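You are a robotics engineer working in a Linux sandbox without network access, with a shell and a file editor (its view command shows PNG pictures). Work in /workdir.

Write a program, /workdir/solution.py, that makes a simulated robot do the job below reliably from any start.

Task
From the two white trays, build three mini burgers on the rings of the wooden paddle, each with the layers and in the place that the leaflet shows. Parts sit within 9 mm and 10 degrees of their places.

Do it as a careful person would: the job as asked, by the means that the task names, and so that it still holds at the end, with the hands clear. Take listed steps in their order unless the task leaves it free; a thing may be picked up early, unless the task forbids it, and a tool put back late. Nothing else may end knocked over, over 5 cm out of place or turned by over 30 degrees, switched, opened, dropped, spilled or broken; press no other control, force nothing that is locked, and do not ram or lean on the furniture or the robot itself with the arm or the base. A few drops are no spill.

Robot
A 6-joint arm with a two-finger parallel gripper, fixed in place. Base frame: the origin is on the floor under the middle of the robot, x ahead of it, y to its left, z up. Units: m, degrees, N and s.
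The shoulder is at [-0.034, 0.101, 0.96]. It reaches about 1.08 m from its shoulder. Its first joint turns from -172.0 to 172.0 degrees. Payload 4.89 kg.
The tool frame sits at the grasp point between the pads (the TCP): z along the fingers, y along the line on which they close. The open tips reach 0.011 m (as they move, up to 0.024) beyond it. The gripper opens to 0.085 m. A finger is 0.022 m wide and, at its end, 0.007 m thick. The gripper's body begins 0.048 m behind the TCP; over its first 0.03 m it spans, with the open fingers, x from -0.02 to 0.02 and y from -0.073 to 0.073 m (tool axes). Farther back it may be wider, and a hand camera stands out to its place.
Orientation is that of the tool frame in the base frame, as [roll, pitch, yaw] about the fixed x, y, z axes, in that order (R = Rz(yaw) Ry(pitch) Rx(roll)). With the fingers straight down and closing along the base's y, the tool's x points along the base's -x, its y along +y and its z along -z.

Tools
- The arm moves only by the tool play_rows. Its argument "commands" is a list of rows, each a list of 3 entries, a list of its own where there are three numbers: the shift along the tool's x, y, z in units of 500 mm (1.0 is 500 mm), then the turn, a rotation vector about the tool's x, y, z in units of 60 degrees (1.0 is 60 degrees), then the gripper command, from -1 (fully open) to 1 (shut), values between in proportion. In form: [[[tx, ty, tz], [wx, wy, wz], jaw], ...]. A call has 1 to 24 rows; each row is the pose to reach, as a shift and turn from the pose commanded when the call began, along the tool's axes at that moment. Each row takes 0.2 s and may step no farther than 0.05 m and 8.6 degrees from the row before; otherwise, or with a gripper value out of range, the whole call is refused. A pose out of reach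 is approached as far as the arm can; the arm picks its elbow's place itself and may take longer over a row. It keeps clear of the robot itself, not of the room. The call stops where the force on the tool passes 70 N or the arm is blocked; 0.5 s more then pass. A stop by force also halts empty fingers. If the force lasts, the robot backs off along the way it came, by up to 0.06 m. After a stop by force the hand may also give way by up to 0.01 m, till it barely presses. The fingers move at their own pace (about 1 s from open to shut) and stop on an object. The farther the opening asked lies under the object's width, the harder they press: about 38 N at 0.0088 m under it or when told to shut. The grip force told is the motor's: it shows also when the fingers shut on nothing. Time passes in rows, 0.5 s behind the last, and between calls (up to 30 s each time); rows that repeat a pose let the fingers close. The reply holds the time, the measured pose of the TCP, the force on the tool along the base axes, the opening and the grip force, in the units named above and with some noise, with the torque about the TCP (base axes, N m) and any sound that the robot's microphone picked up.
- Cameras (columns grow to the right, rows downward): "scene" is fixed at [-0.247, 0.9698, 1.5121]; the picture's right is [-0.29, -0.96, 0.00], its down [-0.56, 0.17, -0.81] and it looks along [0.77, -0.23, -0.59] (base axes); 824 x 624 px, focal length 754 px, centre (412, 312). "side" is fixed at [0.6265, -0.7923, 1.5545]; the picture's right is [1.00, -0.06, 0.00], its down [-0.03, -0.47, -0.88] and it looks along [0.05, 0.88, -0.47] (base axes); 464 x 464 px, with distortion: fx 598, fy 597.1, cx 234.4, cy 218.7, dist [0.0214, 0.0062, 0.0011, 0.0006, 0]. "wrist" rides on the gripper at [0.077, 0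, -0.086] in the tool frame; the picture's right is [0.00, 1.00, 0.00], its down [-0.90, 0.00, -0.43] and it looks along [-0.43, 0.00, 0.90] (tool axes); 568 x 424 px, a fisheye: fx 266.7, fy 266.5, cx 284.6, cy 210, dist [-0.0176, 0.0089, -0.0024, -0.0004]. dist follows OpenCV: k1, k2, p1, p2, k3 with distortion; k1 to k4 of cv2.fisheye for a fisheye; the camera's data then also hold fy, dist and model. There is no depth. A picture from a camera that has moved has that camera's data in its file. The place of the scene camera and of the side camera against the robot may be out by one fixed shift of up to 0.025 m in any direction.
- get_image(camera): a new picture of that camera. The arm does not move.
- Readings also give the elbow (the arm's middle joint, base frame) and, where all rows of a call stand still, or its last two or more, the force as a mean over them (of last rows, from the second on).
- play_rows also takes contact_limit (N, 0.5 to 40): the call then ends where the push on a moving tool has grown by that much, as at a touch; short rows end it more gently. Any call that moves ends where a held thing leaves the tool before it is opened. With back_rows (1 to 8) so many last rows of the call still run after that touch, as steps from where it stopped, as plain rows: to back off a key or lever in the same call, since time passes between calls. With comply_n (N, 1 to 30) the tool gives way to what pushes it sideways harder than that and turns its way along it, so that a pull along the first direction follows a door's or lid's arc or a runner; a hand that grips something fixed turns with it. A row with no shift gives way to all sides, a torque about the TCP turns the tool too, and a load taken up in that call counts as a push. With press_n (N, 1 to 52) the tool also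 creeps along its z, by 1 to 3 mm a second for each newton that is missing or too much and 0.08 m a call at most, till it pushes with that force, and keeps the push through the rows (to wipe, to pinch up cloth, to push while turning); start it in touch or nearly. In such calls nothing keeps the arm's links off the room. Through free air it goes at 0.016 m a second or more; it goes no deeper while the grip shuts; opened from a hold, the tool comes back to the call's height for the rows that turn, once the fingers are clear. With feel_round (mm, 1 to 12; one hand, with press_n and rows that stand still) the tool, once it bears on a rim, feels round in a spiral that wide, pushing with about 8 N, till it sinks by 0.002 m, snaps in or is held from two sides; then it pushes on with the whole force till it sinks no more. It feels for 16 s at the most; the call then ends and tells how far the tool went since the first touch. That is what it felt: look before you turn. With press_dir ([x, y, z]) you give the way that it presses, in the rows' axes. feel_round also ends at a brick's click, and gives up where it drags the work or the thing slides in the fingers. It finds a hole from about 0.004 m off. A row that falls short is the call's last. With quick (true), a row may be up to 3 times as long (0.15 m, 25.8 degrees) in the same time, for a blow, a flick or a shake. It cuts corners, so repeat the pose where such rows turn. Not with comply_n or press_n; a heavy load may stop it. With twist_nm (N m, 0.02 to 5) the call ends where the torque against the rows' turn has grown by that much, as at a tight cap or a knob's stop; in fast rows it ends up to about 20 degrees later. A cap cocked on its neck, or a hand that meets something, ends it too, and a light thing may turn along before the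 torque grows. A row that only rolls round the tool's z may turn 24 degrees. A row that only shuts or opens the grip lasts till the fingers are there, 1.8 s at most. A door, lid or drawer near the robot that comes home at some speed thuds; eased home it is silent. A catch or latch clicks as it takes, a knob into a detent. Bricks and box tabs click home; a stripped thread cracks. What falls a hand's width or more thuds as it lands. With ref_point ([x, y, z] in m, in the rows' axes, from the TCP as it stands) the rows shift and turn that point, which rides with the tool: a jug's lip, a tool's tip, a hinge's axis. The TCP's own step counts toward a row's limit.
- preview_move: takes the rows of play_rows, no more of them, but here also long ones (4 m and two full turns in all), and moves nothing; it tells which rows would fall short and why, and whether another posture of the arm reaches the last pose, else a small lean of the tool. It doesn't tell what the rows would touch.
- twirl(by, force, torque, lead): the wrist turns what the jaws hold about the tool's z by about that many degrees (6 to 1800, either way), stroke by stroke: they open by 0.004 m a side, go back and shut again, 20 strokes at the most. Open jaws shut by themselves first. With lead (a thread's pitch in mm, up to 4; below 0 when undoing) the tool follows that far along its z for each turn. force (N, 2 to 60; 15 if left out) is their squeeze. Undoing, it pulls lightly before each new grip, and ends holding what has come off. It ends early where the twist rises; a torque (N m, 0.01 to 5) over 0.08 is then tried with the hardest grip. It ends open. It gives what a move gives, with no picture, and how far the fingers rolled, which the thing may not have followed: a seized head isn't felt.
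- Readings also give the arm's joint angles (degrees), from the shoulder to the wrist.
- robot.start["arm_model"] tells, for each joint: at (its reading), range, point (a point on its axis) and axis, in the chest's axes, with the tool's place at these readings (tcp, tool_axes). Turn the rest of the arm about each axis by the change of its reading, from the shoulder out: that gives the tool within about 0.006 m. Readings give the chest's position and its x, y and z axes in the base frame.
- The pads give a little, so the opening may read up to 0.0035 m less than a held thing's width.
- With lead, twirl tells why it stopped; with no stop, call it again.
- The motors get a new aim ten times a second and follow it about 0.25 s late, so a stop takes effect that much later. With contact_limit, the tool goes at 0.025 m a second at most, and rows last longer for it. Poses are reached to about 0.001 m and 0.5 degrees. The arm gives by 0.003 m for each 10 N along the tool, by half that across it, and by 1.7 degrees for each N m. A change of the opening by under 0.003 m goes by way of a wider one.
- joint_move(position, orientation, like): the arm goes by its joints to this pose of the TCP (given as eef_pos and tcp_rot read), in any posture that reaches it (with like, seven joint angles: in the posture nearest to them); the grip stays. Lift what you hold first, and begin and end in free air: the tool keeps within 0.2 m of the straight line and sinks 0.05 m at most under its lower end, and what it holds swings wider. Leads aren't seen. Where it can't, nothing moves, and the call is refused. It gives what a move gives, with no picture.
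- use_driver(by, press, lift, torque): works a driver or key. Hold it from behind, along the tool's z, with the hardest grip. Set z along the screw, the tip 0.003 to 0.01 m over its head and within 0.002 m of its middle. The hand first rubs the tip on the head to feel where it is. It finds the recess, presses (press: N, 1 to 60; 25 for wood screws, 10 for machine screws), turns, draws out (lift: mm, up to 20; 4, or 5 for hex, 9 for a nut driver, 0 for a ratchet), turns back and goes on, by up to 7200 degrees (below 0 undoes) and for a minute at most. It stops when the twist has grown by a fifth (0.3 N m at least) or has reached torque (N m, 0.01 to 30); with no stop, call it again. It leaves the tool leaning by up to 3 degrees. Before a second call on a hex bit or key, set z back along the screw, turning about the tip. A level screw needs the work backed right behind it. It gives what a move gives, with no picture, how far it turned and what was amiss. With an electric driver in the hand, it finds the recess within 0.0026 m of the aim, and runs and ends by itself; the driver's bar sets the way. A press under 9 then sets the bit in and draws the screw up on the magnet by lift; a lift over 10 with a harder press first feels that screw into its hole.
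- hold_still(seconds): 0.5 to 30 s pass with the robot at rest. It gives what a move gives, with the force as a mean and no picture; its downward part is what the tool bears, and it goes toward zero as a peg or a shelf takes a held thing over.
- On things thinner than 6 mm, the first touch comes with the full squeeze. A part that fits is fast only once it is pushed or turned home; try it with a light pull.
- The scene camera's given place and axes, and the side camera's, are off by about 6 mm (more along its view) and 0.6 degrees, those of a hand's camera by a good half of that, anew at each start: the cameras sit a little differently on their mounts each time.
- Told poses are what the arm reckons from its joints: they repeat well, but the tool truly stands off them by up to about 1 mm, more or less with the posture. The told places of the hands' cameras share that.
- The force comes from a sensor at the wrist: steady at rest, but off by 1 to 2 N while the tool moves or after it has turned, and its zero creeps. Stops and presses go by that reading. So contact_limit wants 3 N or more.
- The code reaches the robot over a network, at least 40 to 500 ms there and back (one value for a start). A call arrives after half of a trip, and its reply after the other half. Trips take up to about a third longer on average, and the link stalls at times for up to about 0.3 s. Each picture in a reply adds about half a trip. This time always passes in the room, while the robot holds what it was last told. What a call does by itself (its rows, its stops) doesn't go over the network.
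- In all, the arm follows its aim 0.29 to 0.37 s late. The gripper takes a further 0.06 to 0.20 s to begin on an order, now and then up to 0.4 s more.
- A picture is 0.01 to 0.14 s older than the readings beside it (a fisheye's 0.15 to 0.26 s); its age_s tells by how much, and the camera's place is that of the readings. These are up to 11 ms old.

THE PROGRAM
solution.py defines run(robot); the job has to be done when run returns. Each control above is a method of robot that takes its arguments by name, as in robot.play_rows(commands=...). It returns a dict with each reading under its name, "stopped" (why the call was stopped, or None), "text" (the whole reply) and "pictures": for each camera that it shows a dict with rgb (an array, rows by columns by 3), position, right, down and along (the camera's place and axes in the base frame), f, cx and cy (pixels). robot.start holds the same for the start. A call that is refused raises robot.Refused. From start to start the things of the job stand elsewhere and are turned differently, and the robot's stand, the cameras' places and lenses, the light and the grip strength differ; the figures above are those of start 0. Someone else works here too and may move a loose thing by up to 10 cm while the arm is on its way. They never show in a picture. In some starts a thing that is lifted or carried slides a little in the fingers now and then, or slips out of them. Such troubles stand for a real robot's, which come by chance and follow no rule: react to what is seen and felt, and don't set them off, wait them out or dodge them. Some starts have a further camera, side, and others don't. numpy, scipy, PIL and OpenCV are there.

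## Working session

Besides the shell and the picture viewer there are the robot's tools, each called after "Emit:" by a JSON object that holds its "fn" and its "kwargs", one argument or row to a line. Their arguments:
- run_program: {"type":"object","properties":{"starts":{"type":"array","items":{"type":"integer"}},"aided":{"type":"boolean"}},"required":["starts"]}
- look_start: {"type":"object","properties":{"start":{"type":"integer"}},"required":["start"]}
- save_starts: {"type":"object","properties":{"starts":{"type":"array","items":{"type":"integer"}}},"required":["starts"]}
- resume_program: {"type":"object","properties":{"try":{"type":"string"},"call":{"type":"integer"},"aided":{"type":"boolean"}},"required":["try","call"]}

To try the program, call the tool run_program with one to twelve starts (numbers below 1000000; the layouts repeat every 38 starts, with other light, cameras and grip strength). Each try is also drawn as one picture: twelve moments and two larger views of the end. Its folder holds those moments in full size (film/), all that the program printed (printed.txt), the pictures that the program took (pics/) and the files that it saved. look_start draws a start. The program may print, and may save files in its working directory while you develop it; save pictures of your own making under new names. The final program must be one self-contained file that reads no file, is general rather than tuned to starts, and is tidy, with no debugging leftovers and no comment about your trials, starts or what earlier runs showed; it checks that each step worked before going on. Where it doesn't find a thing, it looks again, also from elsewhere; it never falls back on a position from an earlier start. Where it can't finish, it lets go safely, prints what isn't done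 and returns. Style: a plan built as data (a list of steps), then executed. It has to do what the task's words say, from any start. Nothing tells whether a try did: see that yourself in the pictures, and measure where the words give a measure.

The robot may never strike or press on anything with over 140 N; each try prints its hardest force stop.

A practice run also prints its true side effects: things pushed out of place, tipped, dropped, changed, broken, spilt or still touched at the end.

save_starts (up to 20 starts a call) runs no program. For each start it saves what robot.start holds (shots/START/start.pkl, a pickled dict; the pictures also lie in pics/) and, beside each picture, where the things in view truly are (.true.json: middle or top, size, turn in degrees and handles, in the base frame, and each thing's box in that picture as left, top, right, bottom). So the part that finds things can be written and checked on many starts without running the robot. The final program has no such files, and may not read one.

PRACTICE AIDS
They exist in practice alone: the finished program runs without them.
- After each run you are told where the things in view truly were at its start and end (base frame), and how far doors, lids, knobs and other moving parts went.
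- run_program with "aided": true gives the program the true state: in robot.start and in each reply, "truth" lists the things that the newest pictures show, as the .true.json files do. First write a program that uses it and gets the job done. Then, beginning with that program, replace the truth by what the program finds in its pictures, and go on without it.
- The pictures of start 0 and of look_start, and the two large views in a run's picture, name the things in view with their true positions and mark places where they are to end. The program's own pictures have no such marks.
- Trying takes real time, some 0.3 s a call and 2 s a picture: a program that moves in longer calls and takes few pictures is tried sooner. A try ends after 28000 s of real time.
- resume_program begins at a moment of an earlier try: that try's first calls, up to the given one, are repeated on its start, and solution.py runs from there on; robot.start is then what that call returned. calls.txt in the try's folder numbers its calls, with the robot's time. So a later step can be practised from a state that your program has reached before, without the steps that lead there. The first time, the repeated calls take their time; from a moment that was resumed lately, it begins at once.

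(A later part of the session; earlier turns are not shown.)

Emit:
{"fn": "run_program", "kwargs": {
  "starts": [1,3,4,5,6,7,8,9,10,11,12,36]
}}

```text
start 1: the program ran to its end; ended at 1360 s after 564 calls; force stops 0; side effects: none; picture: runs/009_start1/film.png
truly, at the start (base frame, m): serving paddle middle [0.594, 0.636, 0.808], turned -45.0 degrees; mini bun bottom middle [0.144, 0.878, 0.808], turned 7.0 degrees; fried mini patty middle [0.306, 0.787, 0.81], turned 2.0 degrees; cheese round middle [0.589, 0.464, 0.804], turned -84.0 degrees; fried mini patty middle [0.509, 0.572, 0.806], turned 148.0 degrees; onion slice middle [0.902, 0.225, 0.804], turned 31.0 degrees; mini bun top middle [0.366, 0.727, 0.816], turned 49.0 degrees; mini bun bottom middle [0.408, 0.622, 0.808], turned -110.0 degrees; cucumber slice middle [0.732, 0.456, 0.808], turned 96.0 degrees; fried mini patty middle [0.348, 0.881, 0.81], turned -173.0 degrees; cheese round middle [0.839, 0.443, 0.808], turned -76.0 degrees; small tomato slice middle [0.684, 0.409, 0.808], turned -45.0 degrees; mini bun top middle [0.414, 0.774, 0.816], turned -170.0 degrees; mini bun bottom middle [0.224, 0.95, 0.808], turned 115.0 degrees; small tomato slice middle [0.972, 0.336, 0.804], turned 115.0 degrees; fried mini patty middle [0.792, 0.396, 0.81], turned 143.0 degrees
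truly, at the end (base frame, m): serving paddle middle [0.594, 0.636, 0.808], turned -45.0 degrees; mini bun bottom middle [0.144, 0.878, 0.808], turned 7.0 degrees; fried mini patty middle [0.307, 0.79, 0.81], turned 3.0 degrees; cheese round middle [0.589, 0.464, 0.804], turned -84.0 degrees; fried mini patty middle [0.509, 0.572, 0.806], turned 148.0 degrees; onion slice middle [0.902, 0.225, 0.804], turned 31.0 degrees; mini bun top middle [0.388, 0.71, 0.819], turned 46.0 degrees; mini bun bottom middle [0.469, 0.622, 0.808], turned -109.0 degrees; cucumber slice middle [0.732, 0.456, 0.808], turned 96.0 degrees; fried mini patty middle [0.35, 0.883, 0.81], turned -172.0 degrees; cheese round middle [0.839, 0.443, 0.808], turned -76.0 degrees; small tomato slice middle [0.684, 0.409, 0.808], turned -45.0 degrees; mini bun top middle [0.422, 0.776, 0.816], turned 124.0 degrees; mini bun bottom middle [0.224, 0.95, 0.808], turned 115.0 degrees; small tomato slice middle [0.972, 0.336, 0.804], turned 115.0 degrees; fried mini patty middle [0.792, 0.396, 0.81], turned 143.0 degrees
Setback with the bun bottom as layer 1 on ring 1: the bun bottom is not where it was.
Setback with the bun bottom as layer 1 on ring 3: the bun top has left the fingers.
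Not done: bun bottom as layer 1 on ring 1; bun bottom as layer 1 on ring 2; bun bottom as layer 1 on ring 3; patty as layer 2 on ring 1; cucumber as layer 2 on ring 2; tomato as layer 2 on ring 3; cheese as layer 3 on ring 1; patty as layer 3 on ring 2; patty as layer 3 on ring 3; patty as layer 4 on ring 1; cheese as layer 4 on ring 2; onion as layer 4 on ring 3; onion as layer 5 on ring 1; tomato as layer 5 on ring 2; cucumber as layer 5 on ring 3; bun top as layer 6 on ring 1; bun top as layer 6 on ring 2; bun top as layer 6 on ring 3.

start 3: the program ran to its end; ended at 584 s after 295 calls; force stops 0; side effects: none; picture: runs/009_start3/film.png
truly, at the start (base frame, m): serving paddle middle [0.523, 0.566, 0.808], turned -45.0 degrees; mini bun bottom middle [0.175, 0.776, 0.812], turned -45.0 degrees; fried mini patty middle [0.235, 0.716, 0.81], turned 2.0 degrees; cheese round middle [0.674, 0.278, 0.808], turned 2.0 degrees; fried mini patty middle [0.283, 0.764, 0.81], turned 143.0 degrees; onion slice middle [0.734, 0.218, 0.808], turned 49.0 degrees; mini bun top middle [0.426, 0.503, 0.812], turned 103.0 degrees; mini bun bottom middle [0.251, 0.846, 0.812], turned 40.0 degrees; cucumber slice middle [0.489, 0.444, 0.804], turned -33.0 degrees; fried mini patty middle [0.33, 0.811, 0.81], turned -76.0 degrees; cheese round middle [0.811, 0.162, 0.804], turned 135.0 degrees; small tomato slice middle [0.534, 0.387, 0.804], turned -50.0 degrees; mini bun top middle [0.375, 0.728, 0.816], turned -100.0 degrees; mini bun bottom middle [0.114, 0.841, 0.808], turned -65.0 degrees; small tomato slice middle [0.81, 0.314, 0.808], turned 130.0 degrees; fried mini patty middle [0.721, 0.326, 0.81], turned 143.0 degrees
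truly, at the end (base frame, m): serving paddle middle [0.523, 0.566, 0.808], turned -45.0 degrees; mini bun bottom middle [0.507, 0.584, 0.824], turned -101.0 degrees; fried mini patty middle [0.444, 0.647, 0.858], turned -73.0 degrees; cheese round middle [0.444, 0.646, 0.848], turned -74.0 degrees; fried mini patty middle [0.443, 0.648, 0.838], turned 93.0 degrees; onion slice middle [0.444, 0.646, 0.868], turned -7.0 degrees; mini bun top middle [0.51, 0.581, 0.882], turned 103.0 degrees; mini bun bottom middle [0.443, 0.647, 0.824], turned 0.0 degrees; cucumber slice middle [0.509, 0.582, 0.836], turned -33.0 degrees; fried mini patty middle [0.508, 0.582, 0.847], turned -151.0 degrees; cheese round middle [0.509, 0.582, 0.857], turned 136.0 degrees; small tomato slice middle [0.572, 0.517, 0.836], turned -51.0 degrees; mini bun top middle [0.445, 0.646, 0.885], turned -100.0 degrees; mini bun bottom middle [0.571, 0.519, 0.824], turned -59.0 degrees; small tomato slice middle [0.507, 0.583, 0.865], turned 85.0 degrees; fried mini patty middle [0.571, 0.519, 0.847], turned 143.0 degrees
Setback with the patty as layer 3 on ring 3: the patty is not where it was.
All three burgers are built.

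start 4: the program ran to its end; ended at 597 s after 284 calls; force stops 0; side effects: none; picture: runs/009_start4/film.png
truly, at the start (base frame, m): serving paddle middle [0.559, 0.601, 0.808], turned -45.0 degrees; mini bun bottom middle [0.136, 0.857, 0.808], turned -154.0 degrees; fried mini patty middle [0.413, 0.595, 0.806], turned 44.0 degrees; cheese round middle [0.663, 0.263, 0.804], turned 106.0 degrees; fried mini patty middle [0.253, 0.796, 0.81], turned -155.0 degrees; onion slice middle [0.851, 0.175, 0.804], turned 147.0 degrees; mini bun top middle [0.236, 0.69, 0.812], turned 144.0 degrees; mini bun bottom middle [0.265, 0.991, 0.808], turned 25.0 degrees; cucumber slice middle [0.964, 0.267, 0.804], turned -157.0 degrees; fried mini patty middle [0.366, 0.846, 0.81], turned -76.0 degrees; cheese round middle [0.814, 0.414, 0.808], turned 58.0 degrees; small tomato slice middle [0.649, 0.373, 0.808], turned -45.0 degrees; mini bun top middle [0.472, 0.524, 0.812], turned -44.0 degrees; mini bun bottom middle [0.283, 0.884, 0.812], turned -34.0 degrees; small tomato slice middle [0.817, 0.301, 0.808], turned -170.0 degrees; fried mini patty middle [0.757, 0.361, 0.81], turned 143.0 degrees
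truly, at the end (base frame, m): serving paddle middle [0.559, 0.601, 0.808], turned -45.0 degrees; mini bun bottom middle [0.606, 0.554, 0.824], turned -153.0 degrees; fried mini patty middle [0.479, 0.68, 0.838], turned 44.0 degrees; cheese round middle [0.542, 0.617, 0.857], turned -169.0 degrees; fried mini patty middle [0.478, 0.679, 0.858], turned -155.0 degrees; onion slice middle [0.48, 0.679, 0.868], turned 147.0 degrees; mini bun top middle [0.606, 0.553, 0.883], turned -130.0 degrees; mini bun bottom middle [0.542, 0.617, 0.824], turned 56.0 degrees; cucumber slice middle [0.606, 0.552, 0.866], turned -172.0 degrees; fried mini patty middle [0.542, 0.617, 0.847], turned -156.0 degrees; cheese round middle [0.478, 0.681, 0.848], turned -32.0 degrees; small tomato slice middle [0.607, 0.552, 0.836], turned -105.0 degrees; mini bun top middle [0.542, 0.617, 0.882], turned -44.0 degrees; mini bun bottom middle [0.478, 0.68, 0.824], turned -49.0 degrees; small tomato slice middle [0.542, 0.617, 0.865], turned -169.0 degrees; fried mini patty middle [0.607, 0.552, 0.847], turned 143.0 degrees
All three burgers are built.

start 5: the program ran to its end; ended at 741 s after 339 calls; force stops 0; side effects: none; picture: runs/009_start5/film.png
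truly, at the start (base frame, m): serving paddle middle [0.558, 0.536, 0.808], turned -37.0 degrees; mini bun bottom middle [0.174, 0.751, 0.812], turned -47.0 degrees; fried mini patty middle [0.292, 0.934, 0.809], turned -144.0 degrees; cheese round middle [0.699, 0.247, 0.808], turned 140.0 degrees; fried mini patty middle [0.281, 0.735, 0.81], turned 141.0 degrees; onion slice middle [0.779, 0.175, 0.808], turned 48.0 degrees; mini bun top middle [0.349, 0.529, 0.812], turned -168.0 degrees; mini bun bottom middle [0.222, 0.797, 0.812], turned 94.0 degrees; cucumber slice middle [0.441, 0.47, 0.804], turned -116.0 degrees; fried mini patty middle [0.33, 0.781, 0.81], turned -78.0 degrees; cheese round middle [0.774, 0.33, 0.808], turned -172.0 degrees; small tomato slice middle [0.551, 0.366, 0.804], turned 4.0 degrees; mini bun top middle [0.339, 0.674, 0.816], turned -172.0 degrees; mini bun bottom middle [0.271, 0.843, 0.812], turned -125.0 degrees; small tomato slice middle [0.944, 0.214, 0.804], turned 175.0 degrees; fried mini patty middle [0.88, 0.095, 0.806], turned 61.0 degrees
truly, at the end (base frame, m): serving paddle middle [0.558, 0.536, 0.808], turned -37.0 degrees; mini bun bottom middle [0.611, 0.497, 0.824], turned -94.0 degrees; fried mini patty middle [0.469, 0.604, 0.858], turned 150.0 degrees; cheese round middle [0.54, 0.551, 0.857], turned 53.0 degrees; fried mini patty middle [0.541, 0.551, 0.847], turned 149.0 degrees; onion slice middle [0.471, 0.604, 0.868], turned 91.0 degrees; mini bun top middle [0.469, 0.605, 0.885], turned -166.0 degrees; mini bun bottom middle [0.541, 0.55, 0.824], turned 62.0 degrees; cucumber slice middle [0.611, 0.495, 0.866], turned -49.0 degrees; fried mini patty middle [0.468, 0.606, 0.838], turned -145.0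 degrees; cheese round middle [0.47, 0.605, 0.848], turned -169.0 degrees; small tomato slice middle [0.614, 0.495, 0.836], turned 7.0 degrees; mini bun top middle [0.612, 0.496, 0.883], turned -169.0 degrees; mini bun bottom middle [0.469, 0.606, 0.824], turned -172.0 degrees; small tomato slice middle [0.541, 0.55, 0.865], turned -161.0 degrees; fried mini patty middle [0.613, 0.494, 0.847], turned 64.0 degrees
All three burgers are built.

start 6: the program ran to its end; ended at 687 s after 330 calls; force stops 0; side effects: none; picture: runs/009_start6/film.png
truly, at the start (base frame, m): serving paddle middle [0.555, 0.528, 0.808], turned -44.0 degrees; mini bun bottom middle [0.21, 0.741, 0.812], turned -45.0 degrees; fried mini patty middle [0.271, 0.681, 0.81], turned 2.0 degrees; cheese round middle [0.709, 0.243, 0.808], turned 2.0 degrees; fried mini patty middle [0.181, 0.841, 0.806], turned -72.0 degrees; onion slice middle [0.776, 0.173, 0.808], turned 128.0 degrees; mini bun top middle [0.412, 0.511, 0.812], turned -82.0 degrees; mini bun bottom middle [0.258, 0.789, 0.812], turned 96.0 degrees; cucumber slice middle [0.491, 0.433, 0.804], turned 153.0 degrees; fried mini patty middle [0.365, 0.776, 0.81], turned -76.0 degrees; cheese round middle [0.804, 0.338, 0.808], turned -76.0 degrees; small tomato slice middle [0.561, 0.318, 0.804], turned 45.0 degrees; mini bun top middle [0.378, 0.668, 0.816], turned -170.0 degrees; mini bun bottom middle [0.121, 0.767, 0.808], turned 155.0 degrees; small tomato slice middle [0.846, 0.11, 0.804], turned -152.0 degrees; fried mini patty middle [0.756, 0.29, 0.81], turned 143.0 degrees
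truly, at the end (base frame, m): serving paddle middle [0.555, 0.528, 0.808], turned -44.0 degrees; mini bun bottom middle [0.539, 0.545, 0.824], turned -99.0 degrees; fried mini patty middle [0.539, 0.546, 0.847], turned -72.0 degrees; cheese round middle [0.539, 0.544, 0.857], turned -72.0 degrees; fried mini patty middle [0.473, 0.607, 0.858], turned -71.0 degrees; onion slice middle [0.476, 0.606, 0.868], turned 169.0 degrees; mini bun top middle [0.474, 0.607, 0.885], turned -86.0 degrees; mini bun bottom middle [0.472, 0.607, 0.824], turned 58.0 degrees; cucumber slice middle [0.539, 0.545, 0.836], turned 154.0 degrees; fried mini patty middle [0.473, 0.607, 0.838], turned -146.0 degrees; cheese round middle [0.473, 0.607, 0.848], turned -150.0 degrees; small tomato slice middle [0.604, 0.481, 0.836], turned 46.0 degrees; mini bun top middle [0.605, 0.482, 0.883], turned -171.0 degrees; mini bun bottom middle [0.603, 0.482, 0.824], turned 111.0 degrees; small tomato slice middle [0.54, 0.544, 0.865], turned -151.0 degrees; fried mini patty middle [0.604, 0.482, 0.847], turned 94.0 degrees
Setback with the bun bottom as layer 1 on ring 3: the bun bottom is not where it was.
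Setback with the bun top as layer 6 on ring 2: the bun top is not where it was.
Setback with the bun top as layer 6 on ring 3: the bun top is not where it was.
All three burgers are built.

start 7: the program ran to its end; ended at 593 s after 291 calls; force stops 0; side effects: none; picture: runs/009_start7/film.png
truly, at the start (base frame, m): serving paddle middle [0.559, 0.53, 0.808], turned -45.0 degrees; mini bun bottom middle [0.125, 0.76, 0.808], turned -68.0 degrees; fried mini patty middle [0.271, 0.681, 0.81], turned 2.0 degrees; cheese round middle [0.565, 0.373, 0.804], turned -69.0 degrees; fried mini patty middle [0.318, 0.728, 0.81], turned 143.0 degrees; onion slice middle [0.665, 0.189, 0.804], turned -107.0 degrees; mini bun top middle [0.331, 0.621, 0.816], turned 49.0 degrees; mini bun bottom middle [0.258, 0.788, 0.812], turned 96.0 degrees; cucumber slice middle [0.462, 0.462, 0.804], turned 19.0 degrees; fried mini patty middle [0.366, 0.776, 0.81], turned -76.0 degrees; cheese round middle [0.754, 0.301, 0.808], turned -123.0 degrees; small tomato slice middle [0.406, 0.528, 0.804], turned 165.0 degrees; mini bun top middle [0.378, 0.668, 0.816], turned -170.0 degrees; mini bun bottom middle [0.233, 0.895, 0.808], turned -134.0 degrees; small tomato slice middle [0.841, 0.254, 0.808], turned -36.0 degrees; fried mini patty middle [0.828, 0.103, 0.806], turned -176.0 degrees
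truly, at the end (base frame, m): serving paddle middle [0.559, 0.53, 0.808], turned -45.0 degrees; mini bun bottom middle [0.606, 0.485, 0.824], turned -68.0 degrees; fried mini patty middle [0.607, 0.484, 0.847], turned -73.0 degrees; cheese round middle [0.479, 0.61, 0.848], turned -68.0 degrees; fried mini patty middle [0.479, 0.611, 0.838], turned 93.0 degrees; onion slice middle [0.48, 0.611, 0.868], turned 173.0 degrees; mini bun top middle [0.607, 0.482, 0.883], turned -6.0 degrees; mini bun bottom middle [0.479, 0.611, 0.824], turned 66.0 degrees; cucumber slice middle [0.544, 0.547, 0.836], turned 20.0 degrees; fried mini patty middle [0.543, 0.548, 0.847], turned -151.0 degrees; cheese round middle [0.544, 0.547, 0.857], turned -124.0 degrees; small tomato slice middle [0.608, 0.483, 0.836], turned 165.0 degrees; mini bun top middle [0.479, 0.611, 0.885], turned 150.0 degrees; mini bun bottom middle [0.543, 0.548, 0.824], turned -123.0 degrees; small tomato slice middle [0.544, 0.546, 0.865], turned -35.0 degrees; fried mini patty middle [0.478, 0.611, 0.858], turned -172.0 degrees
All three burgers are built.

start 8: the program ran to its end; ended at 673 s after 329 calls; force stops 0; side effects: none; picture: runs/009_start8/film.png
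truly, at the start (base frame, m): serving paddle middle [0.673, 0.572, 0.808], turned -44.0 degrees; mini bun bottom middle [0.317, 0.776, 0.812], turned -45.0 degrees; fried mini patty middle [0.415, 0.708, 0.81], turned -43.0 degrees; cheese round middle [1.039, 0.205, 0.804], turned -65.0 degrees; fried mini patty middle [0.235, 0.828, 0.806], turned 110.0 degrees; onion slice middle [0.875, 0.218, 0.808], turned 49.0 degrees; mini bun top middle [0.469, 0.56, 0.812], turned 38.0 degrees; mini bun bottom middle [0.315, 0.899, 0.808], turned 120.0 degrees; cucumber slice middle [0.759, 0.339, 0.808], turned -171.0 degrees; fried mini patty middle [0.472, 0.811, 0.81], turned -76.0 degrees; cheese round middle [0.873, 0.347, 0.808], turned -68.0 degrees; small tomato slice middle [0.996, 0.112, 0.804], turned 26.0 degrees; mini bun top middle [0.544, 0.503, 0.812], turned 148.0 degrees; mini bun bottom middle [0.412, 0.871, 0.812], turned -123.0 degrees; small tomato slice middle [0.923, 0.265, 0.808], turned -170.0 degrees; fried mini patty middle [0.662, 0.371, 0.806], turned -2.0 degrees
truly, at the end (base frame, m): serving paddle middle [0.673, 0.572, 0.808], turned -44.0 degrees; mini bun bottom middle [0.656, 0.589, 0.824], turned -99.0 degrees; fried mini patty middle [0.592, 0.65, 0.838], turned -42.0 degrees; cheese round middle [0.657, 0.588, 0.857], turned -80.0 degrees; fried mini patty middle [0.593, 0.65, 0.858], turned 111.0 degrees; onion slice middle [0.594, 0.65, 0.868], turned 104.0 degrees; mini bun top middle [0.723, 0.525, 0.883], turned 39.0 degrees; mini bun bottom middle [0.723, 0.526, 0.824], turned 130.0 degrees; cucumber slice middle [0.658, 0.587, 0.836], turned 139.0 degrees; fried mini patty middle [0.723, 0.527, 0.847], turned -155.0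 degrees; cheese round middle [0.593, 0.65, 0.848], turned -67.0 degrees; small tomato slice middle [0.722, 0.525, 0.836], turned 17.0 degrees; mini bun top middle [0.658, 0.587, 0.882], turned 151.0 degrees; mini bun bottom middle [0.592, 0.65, 0.824], turned -66.0 degrees; small tomato slice middle [0.657, 0.589, 0.865], turned -152.0 degrees; fried mini patty middle [0.658, 0.587, 0.847], turned -2.0 degrees
Setback with the tomato as layer 2 on ring 3: the move ended early (stopped in row 8: the held thing left the tool; the commanded pose is now the measured one).
Setback with the tomato as layer 2 on ring 3: the tomato has left the fingers.
All three burgers are built.

start 9: the program ran to its end; ended at 622 s after 325 calls; force stops 0; side effects: none; picture: runs/009_start9/film.png
truly, at the start (base frame, m): serving paddle middle [0.64, 0.617, 0.808], turned -46.0 degrees; mini bun bottom middle [0.197, 0.853, 0.808], turned 46.0 degrees; fried mini patty middle [0.342, 0.752, 0.81], turned 2.0 degrees; cheese round middle [0.78, 0.313, 0.808], turned 2.0 degrees; fried mini patty middle [0.389, 0.799, 0.81], turned 143.0 degrees; onion slice middle [0.953, 0.186, 0.804], turned 113.0 degrees; mini bun top middle [0.479, 0.611, 0.812], turned -141.0 degrees; mini bun bottom middle [0.231, 0.767, 0.808], turned 176.0 degrees; cucumber slice middle [0.537, 0.555, 0.804], turned -66.0 degrees; fried mini patty middle [0.286, 0.948, 0.806], turned 130.0 degrees; cheese round middle [0.875, 0.408, 0.808], turned -76.0 degrees; small tomato slice middle [0.72, 0.373, 0.808], turned -45.0 degrees; mini bun top middle [0.418, 0.701, 0.816], turned 150.0 degrees; mini bun bottom middle [0.376, 0.907, 0.812], turned -123.0 degrees; small tomato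 slice middle [0.887, 0.301, 0.808], turned -170.0 degrees; fried mini patty middle [0.608, 0.505, 0.806], turned 33.0 degrees
truly, at the end (base frame, m): serving paddle middle [0.64, 0.617, 0.808], turned -46.0 degrees; mini bun bottom middle [0.687, 0.568, 0.824], turned 46.0 degrees; fried mini patty middle [0.686, 0.569, 0.847], turned -69.0 degrees; cheese round middle [0.625, 0.632, 0.857], turned -79.0 degrees; fried mini patty middle [0.624, 0.633, 0.847], turned 92.0 degrees; onion slice middle [0.561, 0.698, 0.868], turned 132.0 degrees; mini bun top middle [0.624, 0.633, 0.882], turned -143.0 degrees; mini bun bottom middle [0.625, 0.633, 0.824], turned -100.0 degrees; cucumber slice middle [0.625, 0.632, 0.836], turned -67.0 degrees; fried mini patty middle [0.561, 0.698, 0.858], turned 150.0 degrees; cheese round middle [0.561, 0.697, 0.848], turned 8.0 degrees; small tomato slice middle [0.687, 0.568, 0.836], turned 14.0 degrees; mini bun top middle [0.688, 0.567, 0.883], turned 150.0 degrees; mini bun bottom middle [0.561, 0.697, 0.824], turned 167.0 degrees; small tomato slice middle [0.624, 0.633, 0.865], turned -171.0 degrees; fried mini patty middle [0.562, 0.698, 0.838], turned 32.0 degrees
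Setback with the cucumber as layer 5 on ring 3: the move ended early (stopped in row 10: the held thing left the tool; the commanded pose is now the measured one).
All three burgers are built.

start 10: the program ran to its end; ended at 616 s after 286 calls; force stops 0; side effects: none; picture: runs/009_start10/film.png
truly, at the start (base frame, m): serving paddle middle [0.602, 0.575, 0.808], turned -40.0 degrees; mini bun bottom middle [0.246, 0.777, 0.812], turned -45.0 degrees; fried mini patty middle [0.306, 0.716, 0.81], turned 2.0 degrees; cheese round middle [0.962, 0.213, 0.804], turned 35.0 degrees; fried mini patty middle [0.446, 0.492, 0.806], turned 95.0 degrees; onion slice middle [0.847, 0.242, 0.808], turned 60.0 degrees; mini bun top middle [0.343, 0.581, 0.812], turned 24.0 degrees; mini bun bottom middle [0.187, 0.844, 0.808], turned 24.0 degrees; cucumber slice middle [0.543, 0.462, 0.804], turned -62.0 degrees; fried mini patty middle [0.349, 0.803, 0.81], turned 179.0 degrees; cheese round middle [0.839, 0.373, 0.808], turned -76.0 degrees; small tomato slice middle [0.617, 0.374, 0.804], turned 76.0 degrees; mini bun top middle [0.413, 0.704, 0.816], turned -170.0 degrees; mini bun bottom middle [0.286, 0.945, 0.808], turned 180.0 degrees; small tomato slice middle [0.907, 0.127, 0.804], turned 36.0 degrees; fried mini patty middle [0.764, 0.304, 0.81], turned 141.0 degrees
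truly, at the end (base frame, m): serving paddle middle [0.602, 0.575, 0.808], turned -40.0 degrees; mini bun bottom middle [0.516, 0.647, 0.824], turned -96.0 degrees; fried mini patty middle [0.586, 0.588, 0.847], turned -69.0 degrees; cheese round middle [0.586, 0.589, 0.857], turned 45.0 degrees; fried mini patty middle [0.516, 0.648, 0.838], turned 95.0 degrees; onion slice middle [0.518, 0.647, 0.868], turned 60.0 degrees; mini bun top middle [0.654, 0.531, 0.883], turned 84.0 degrees; mini bun bottom middle [0.654, 0.532, 0.824], turned 24.0 degrees; cucumber slice middle [0.586, 0.589, 0.836], turned -62.0 degrees; fried mini patty middle [0.516, 0.647, 0.858], turned 178.0 degrees; cheese round middle [0.519, 0.646, 0.848], turned -146.0 degrees; small tomato slice middle [0.655, 0.53, 0.836], turned 77.0 degrees; mini bun top middle [0.516, 0.647, 0.885], turned -125.0 degrees; mini bun bottom middle [0.586, 0.589, 0.824], turned -161.0 degrees; small tomato slice middle [0.586, 0.588, 0.865], turned 36.0 degrees; fried mini patty middle [0.655, 0.53, 0.847], turned 141.0 degrees
All three burgers are built.

start 11: the program ran to its end; ended at 592 s after 278 calls; force stops 0; side effects: none; picture: runs/009_start11/film.png
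truly, at the start (base frame, m): serving paddle middle [0.594, 0.566, 0.808], turned -45.0 degrees; mini bun bottom middle [0.254, 0.805, 0.812], turned -164.0 degrees; fried mini patty middle [0.306, 0.716, 0.81], turned 2.0 degrees; cheese round middle [0.516, 0.456, 0.804], turned 134.0 degrees; fried mini patty middle [0.354, 0.764, 0.81], turned 143.0 degrees; onion slice middle [0.805, 0.218, 0.808], turned 49.0 degrees; mini bun top middle [0.366, 0.656, 0.816], turned 49.0 degrees; mini bun bottom middle [0.174, 0.839, 0.808], turned 38.0 degrees; cucumber slice middle [0.768, 0.443, 0.808], turned -18.0 degrees; fried mini patty middle [0.343, 0.866, 0.81], turned -126.0 degrees; cheese round middle [0.96, 0.169, 0.804], turned 105.0 degrees; small tomato slice middle [0.612, 0.381, 0.804], turned -143.0 degrees; mini bun top middle [0.431, 0.7, 0.816], turned -67.0 degrees; mini bun bottom middle [0.277, 0.912, 0.808], turned 145.0 degrees; small tomato slice middle [0.852, 0.265, 0.808], turned -170.0 degrees; fried mini patty middle [0.792, 0.325, 0.81], turned 143.0 degrees
truly, at the end (base frame, m): serving paddle middle [0.594, 0.566, 0.808], turned -45.0 degrees; mini bun bottom middle [0.513, 0.645, 0.824], turned -165.0 degrees; fried mini patty middle [0.579, 0.581, 0.847], turned -69.0 degrees; cheese round middle [0.514, 0.645, 0.848], turned 134.0 degrees; fried mini patty middle [0.514, 0.645, 0.838], turned 93.0 degrees; onion slice middle [0.643, 0.517, 0.857], turned 103.0 degrees; mini bun top middle [0.643, 0.516, 0.883], turned 104.0 degrees; mini bun bottom middle [0.642, 0.517, 0.824], turned 37.0 degrees; cucumber slice middle [0.578, 0.582, 0.836], turned 17.0 degrees; fried mini patty middle [0.516, 0.644, 0.858], turned 159.0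 degrees; cheese round middle [0.58, 0.58, 0.857], turned 104.0 degrees; small tomato slice middle [0.642, 0.516, 0.836], turned -143.0 degrees; mini bun top middle [0.515, 0.645, 0.885], turned -61.0 degrees; mini bun bottom middle [0.579, 0.581, 0.824], turned 154.0 degrees; small tomato slice middle [0.579, 0.581, 0.865], turned -170.0 degrees; fried mini patty middle [0.641, 0.518, 0.847], turned 144.0 degrees
All three burgers are built.

start 12: the program ran to its end; ended at 989 s after 485 calls; force stops 0; side effects: none; picture: runs/009_start12/film.png
truly, at the start (base frame, m): serving paddle middle [0.594, 0.495, 0.808], turned -45.0 degrees; mini bun bottom middle [0.246, 0.706, 0.812], turned -45.0 degrees; fried mini patty middle [0.306, 0.646, 0.81], turned 2.0 degrees; cheese round middle [0.675, 0.262, 0.808], turned 5.0 degrees; fried mini patty middle [0.354, 0.693, 0.81], turned 143.0 degrees; onion slice middle [0.93, 0.059, 0.804], turned -178.0 degrees; mini bun top middle [0.366, 0.585, 0.816], turned 49.0 degrees; mini bun bottom middle [0.349, 0.806, 0.812], turned -141.0 degrees; cucumber slice middle [0.55, 0.379, 0.804], turned -9.0 degrees; fried mini patty middle [0.401, 0.74, 0.81], turned -76.0 degrees; cheese round middle [0.839, 0.302, 0.808], turned -76.0 degrees; small tomato slice middle [0.599, 0.31, 0.804], turned -48.0 degrees; mini bun top middle [0.493, 0.444, 0.812], turned 76.0 degrees; mini bun bottom middle [0.173, 0.767, 0.808], turned 92.0 degrees; small tomato slice middle [0.841, 0.174, 0.808], turned -155.0 degrees; fried mini patty middle [0.765, 0.222, 0.81], turned 175.0 degrees
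truly, at the end (base frame, m): serving paddle middle [0.594, 0.495, 0.808], turned -45.0 degrees; mini bun bottom middle [0.578, 0.513, 0.824], turned -101.0 degrees; fried mini patty middle [0.515, 0.576, 0.858], turned -68.0 degrees; cheese round middle [0.578, 0.511, 0.857], turned -56.0 degrees; fried mini patty middle [0.514, 0.576, 0.838], turned 93.0 degrees; onion slice middle [0.516, 0.575, 0.868], turned -179.0 degrees; mini bun top middle [0.643, 0.446, 0.883], turned 99.0 degrees; mini bun bottom middle [0.514, 0.576, 0.824], turned 128.0 degrees; cucumber slice middle [0.577, 0.512, 0.836], turned -80.0 degrees; fried mini patty middle [0.644, 0.445, 0.847], turned -161.0 degrees; cheese round middle [0.516, 0.574, 0.848], turned -79.0 degrees; small tomato slice middle [0.643, 0.446, 0.836], turned -49.0 degrees; mini bun top middle [0.516, 0.575, 0.885], turned 52.0 degrees; mini bun bottom middle [0.642, 0.447, 0.824], turned 91.0 degrees; small tomato slice middle [0.577, 0.512, 0.865], turned 130.0 degrees; fried mini patty middle [0.578, 0.511, 0.847], turned 171.0 degrees
Setback with the cucumber as layer 2 on ring 2: the cucumber is not where it was.
Setback with the cheese as layer 3 on ring 1: the cheese has left the fingers.
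Setback with the cheese as layer 3 on ring 1: the cheese is not where it was.
Setback with the patty as layer 3 on ring 3: the patty is not where it was.
Setback with the patty as layer 3 on ring 3: the fingers shut to 46 mm where the cheese was.
The patty lies 5 mm off ring 3.
The patty lies 6 mm off ring 3.
Setback with the onion as layer 4 on ring 3: the onion is not where it was.
All three burgers are built.

start 36: the program ran to its end; ended at 562 s after 291 calls; force stops 0; side effects: none; picture: runs/009_start36/film.png
truly, at the start (base frame, m): serving paddle middle [0.568, 0.54, 0.808], turned -44.0 degrees; mini bun bottom middle [0.21, 0.741, 0.812], turned -45.0 degrees; fried mini patty middle [0.271, 0.681, 0.81], turned 2.0 degrees; cheese round middle [0.508, 0.42, 0.804], turned -33.0 degrees; fried mini patty middle [0.376, 0.774, 0.81], turned -138.0 degrees; onion slice middle [0.961, 0.202, 0.804], turned -129.0 degrees; mini bun top middle [0.331, 0.621, 0.816], turned 49.0 degrees; mini bun bottom middle [0.258, 0.789, 0.812], turned 96.0 degrees; cucumber slice middle [0.808, 0.122, 0.804], turned 67.0 degrees; fried mini patty middle [0.187, 0.844, 0.806], turned 64.0 degrees; cheese round middle [0.804, 0.338, 0.808], turned -76.0 degrees; small tomato slice middle [0.627, 0.229, 0.804], turned -22.0 degrees; mini bun top middle [0.451, 0.514, 0.812], turned 132.0 degrees; mini bun bottom middle [0.305, 0.836, 0.812], turned -123.0 degrees; small tomato slice middle [0.798, 0.217, 0.808], turned -140.0 degrees; fried mini patty middle [0.756, 0.29, 0.81], turned 143.0 degrees
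truly, at the end (base frame, m): serving paddle middle [0.568, 0.54, 0.808], turned -44.0 degrees; mini bun bottom middle [0.617, 0.495, 0.824], turned -99.0 degrees; fried mini patty middle [0.552, 0.557, 0.847], turned -67.0 degrees; cheese round middle [0.489, 0.619, 0.848], turned -32.0 degrees; fried mini patty middle [0.487, 0.619, 0.838], turned 138.0 degrees; onion slice middle [0.488, 0.619, 0.868], turned -123.0 degrees; mini bun top middle [0.618, 0.493, 0.883], turned 99.0 degrees; mini bun bottom middle [0.551, 0.558, 0.824], turned 57.0 degrees; cucumber slice middle [0.619, 0.493, 0.866], turned 68.0 degrees; fried mini patty middle [0.488, 0.62, 0.858], turned 65.0 degrees; cheese round middle [0.553, 0.556, 0.857], turned -150.0 degrees; small tomato slice middle [0.617, 0.494, 0.836], turned -101.0 degrees; mini bun top middle [0.491, 0.617, 0.885], turned -179.0 degrees; mini bun bottom middle [0.487, 0.62, 0.824], turned 148.0 degrees; small tomato slice middle [0.554, 0.556, 0.865], turned -139.0 degrees; fried mini patty middle [0.617, 0.494, 0.847], turned 93.0 degrees
All three burgers are built.
```

```bash
cd /workdir; python3 dev/stats.py runs/009*
```

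```text
009_start1 75.7   confirm [V18, bun bottom, [0.4095, 0.6226, 0.8], 0.014] -> None d=14.8 fit=0.16 unl=280.3 rival=8.6 onion by=refresh
009_start1 1074.2   confirm [V107, bun top, [0.4663, 0.8299, 0.804]] -> None d=8.9 fit=0.12 unl=64.0 rival=6.7 bun bottom by=refresh
009_start1 1100.2   confirm [V109, bun top, [0.4663, 0.8299, 0.804]] -> None d=10.7 fit=0.12 unl=40.8 rival=4.2 bun bottom by=refresh
009_start1 1126.8   confirm [V111, bun top, [0.4663, 0.8299, 0.804]] -> None d=10.2 fit=0.12 unl=28.2 rival=1.8 bun bottom by=refresh
009_start1 1153.1   confirm [V113, bun top, [0.4663, 0.8299, 0.804]] -> None d=9.6 fit=0.12 unl=31.5 rival=2.2 bun bottom by=refresh
009_start1 1155.7   confirm [V114, bun top, [0.4663, 0.8299, 0.804]] -> None d=9.7 fit=0.13 unl=24.1 rival=1.2 bun bottom by=refresh
009_start1 1181.6   confirm [V116, bun top, [0.4663, 0.8299, 0.804]] -> None d=8.5 fit=0.12 unl=25.3 rival=1.0 bun bottom by=refresh
009_start1 1184.3   confirm [V117, bun top, [0.4663, 0.8299, 0.804]] -> None d=13.5 fit=0.24 unl=16.4 rival=1.3 bun bottom by=refresh
009_start1 1210.1   confirm [V119, bun top, [0.4663, 0.8299, 0.804]] -> None d=14.0 fit=0.21 unl=17.0 rival=1.4 bun bottom by=refresh
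009_start1 1221.7   confirm [V120, bun top, [0.4663, 0.8299, 0.804]] -> None d=12.7 fit=0.23 unl=41.3 rival=2.6 bun bottom by=refresh
009_start1 1247.7   confirm [V122, bun top, [0.4663, 0.8299, 0.804]] -> None d=13.6 fit=0.22 unl=35.8 rival=1.7 bun bottom by=refresh
009_start1 1306.5   confirm [V128, bun top, [0.4663, 0.8299, 0.804]] -> None d=12.2 fit=0.15 unl=30.7 rival=1.1 bun bottom by=refresh
009_start1 1332.7   confirm [V130, bun top, [0.4663, 0.8299, 0.804]] -> None d=11.8 fit=0.14 unl=40.6 rival=2.4 bun bottom by=refresh
009_start12 183.1   confirm [V35, cucumber, [0.5495, 0.3802, 0.8], 0.014] -> None d=13.9 fit=0.18 unl=114.4 rival=14.9 onion by=refresh
009_start12 287.6   confirm [V53, cheese, [0.84, 0.3024, 0.804], 0.014] -> None d=13.7 fit=0.16 unl=247.4 rival=20.2 onion by=refresh
009_start12 298.8   confirm [V57, patty, [0.7651, 0.2226, 0.804]] -> None d=10.3 fit=0.09 unl=203.1 rival=23.0 cucumber by=refresh
009_start12 298.8   confirm [V57, onion, [0.7729, 0.3512, 0.804]] -> None d=4.6 fit=0.15 unl=17.9 rival=144.6 cucumber by=refresh
009_start12 329.9   confirm [V59, onion, [0.7729, 0.3512, 0.804]] -> None d=8.9 fit=0.14 unl=15.3 rival=6.4 cheese by=refresh
009_start12 337.8   confirm [V60, onion, [0.7729, 0.3512, 0.804]] -> None d=9.9 fit=0.12 unl=16.6 rival=41.5 patty by=refresh
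009_start12 423.9   confirm [V70, patty, [0.7651, 0.2226, 0.804], 0.014] -> None d=2.9 fit=0.04 unl=206.6 rival=19.2 onion by=refresh
009_start12 748.9   confirm [V115, onion, [0.7729, 0.3512, 0.804], 0.014] -> None d=10.8 fit=0.04 unl=41.8 rival=130.1 cheese by=refresh
009_start12 820.2   confirm [V127, onion, [0.6415, 0.4471, 0.853], 0.012] -> None d=1.4 fit=0.55 unl=5.8 rival=8.1 patty by=check_stack
009_start12 871.4   confirm [V135, onion, [0.6417, 0.4471, 0.853], 0.012] -> None d=1.7 fit=0.52 unl=6.8 rival=7.3 patty by=check_stack
009_start3 300.3   confirm [V53, patty, [0.721, 0.3264, 0.804], 0.014] -> None d=16.0 fit=0.08 unl=202.9 rival=23.0 cucumber by=refresh
009_start6 135.2   confirm [V27, bun bottom, [0.1224, 0.7665, 0.8], 0.014] -> None d=15.8 fit=0.18 unl=287.1 rival=17.3 onion by=refresh
009_start6 208.4   confirm [V37, bun top, [0.378, 0.6689, 0.804]] -> None d=12.4 fit=0.05 unl=639.7 rival=23.0 cucumber by=refresh
009_start6 558.0   confirm [V89, bun top, [0.378, 0.6689, 0.804], 0.014] -> None d=17.5 fit=0.07 unl=639.7 rival=23.0 cucumber by=refresh
009_start6 636.1   confirm [V100, bun top, [0.259, 0.7907, 0.804], 0.014] -> None d=20.2 fit=0.05 unl=639.7 rival=23.0 cucumber by=refresh
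check_stack bun bottom  n=104 miss=0 err nan/nan d 1.1/2.5 fit 0.62/0.55 unl 0.5/1.0 margin 2.7
check_stack bun top     n= 72 miss=0 err nan/nan d 1.3/4.5 fit 0.72/0.62 unl 0.2/0.7 margin 3.8
check_stack cheese      n= 70 miss=0 err nan/nan d 1.1/2.8 fit 0.65/0.50 unl 0.3/1.0 margin 2.7
check_stack cucumber    n= 72 miss=0 err nan/nan d 0.9/2.6 fit 0.69/0.63 unl 0.6/1.4 margin 3.5
check_stack onion       n= 70 miss=2 err nan/nan d 1.1/2.2 fit 0.61/0.50 unl 1.4/4.8 margin 2.4
check_stack patty       n=155 miss=0 err nan/nan d 1.4/5.8 fit 0.61/0.48 unl 0.4/1.2 margin 2.8
check_stack tomato      n= 76 miss=0 err nan/nan d 1.1/2.5 fit 0.72/0.66 unl 0.4/0.7 margin 9.4
place       bun bottom  n= 33 miss=0 err nan/nan d 0.8/2.2 fit 0.68/0.60 unl 1.7/2.9 margin 1.8
place       bun top     n= 38 miss=0 err nan/nan d 1.2/4.3 fit 0.64/0.47 unl 0.4/1.3 margin 4.0
place       cheese      n= 22 miss=0 err nan/nan d 1.1/2.5 fit 0.69/0.64 unl 0.6/2.5 margin -0.9
place       cucumber    n= 23 miss=0 err nan/nan d 1.2/2.8 fit 0.77/0.75 unl 1.1/1.6 margin 8.3
place       onion       n= 22 miss=0 err nan/nan d 1.1/2.0 fit 0.72/0.68 unl 1.6/3.7 margin 10.8
place       patty       n= 55 miss=0 err nan/nan d 1.4/4.8 fit 0.59/0.41 unl 0.7/2.1 margin 0.4
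place       tomato      n= 22 miss=0 err nan/nan d 1.1/1.9 fit 0.80/0.72 unl 0.5/1.4 margin 3.9
refresh     bun bottom  n= 76 miss=2 err nan/nan d 0.9/2.5 fit 0.74/0.63 unl 0.6/2.6 margin -0.3
refresh     bun top     n=257 miss=15 err nan/nan d 1.0/9.7 fit 0.69/0.48 unl 0.3/1.0 margin 3.5
refresh     cheese      n= 45 miss=1 err nan/nan d 0.8/6.3 fit 0.78/0.69 unl 0.4/1.2 margin 2.0
refresh     cucumber    n= 34 miss=1 err nan/nan d 0.6/2.4 fit 0.73/0.46 unl 0.3/2.2 margin 15.4
refresh     onion       n= 53 miss=4 err nan/nan d 0.5/2.5 fit 0.73/0.62 unl 0.3/0.8 margin 23.4
refresh     patty       n=119 miss=3 err nan/nan d 0.6/2.2 fit 0.73/0.56 unl 0.3/0.9 margin 1.9
refresh     tomato      n= 37 miss=0 err nan/nan d 0.5/1.4 fit 0.83/0.79 unl 0.2/1.5 margin 6.8
view_paddle 254 d 0.2 1.6 fit 0.66 0.48 wood 1.0 0.84
place 200 d 0.5 2.1 fit 0.73 0.5 wood 1.0 0.87
```

```bash
cd /workdir; ls; ls dev runs | head -100; wc -l dev/*.py
```

```text
dev
dev_v1
pics
runs
shots
solution.py
start0
tmp
dev:
all.py
build.sh
ed.py
p1_head.py
p2_vision.py
p3_hand.py
p4_arm.py
p5_job.py
replay.py
show.py
stats.py
t1.py
t2.py
t3.py
t4.py
t5.py
tools.py
trace.py

runs:
003_start2
004_start2
005_start13
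005_start20
005_start23
005_start24
005_start27
005_start29
005_start35
005_start38
006_start0
007_start0
007_start20
008_start23
008_start24
008_start29
008_start38
009_start1
009_start10
009_start11
009_start12
009_start3
009_start36
009_start4
009_start5
009_start6
009_start7
009_start8
009_start9
  1220 dev/all.py
     5 dev/ed.py
   150 dev/p1_head.py
   405 dev/p2_vision.py
    32 dev/p3_hand.py
   138 dev/p4_arm.py
   495 dev/p5_job.py
    18 dev/replay.py
     4 dev/show.py
    18 dev/stats.py
    22 dev/t1.py
    30 dev/t2.py
    27 dev/t3.py
    15 dev/t4.py
    16 dev/t5.py
    43 dev/tools.py
    67 dev/trace.py
  2705 total
```

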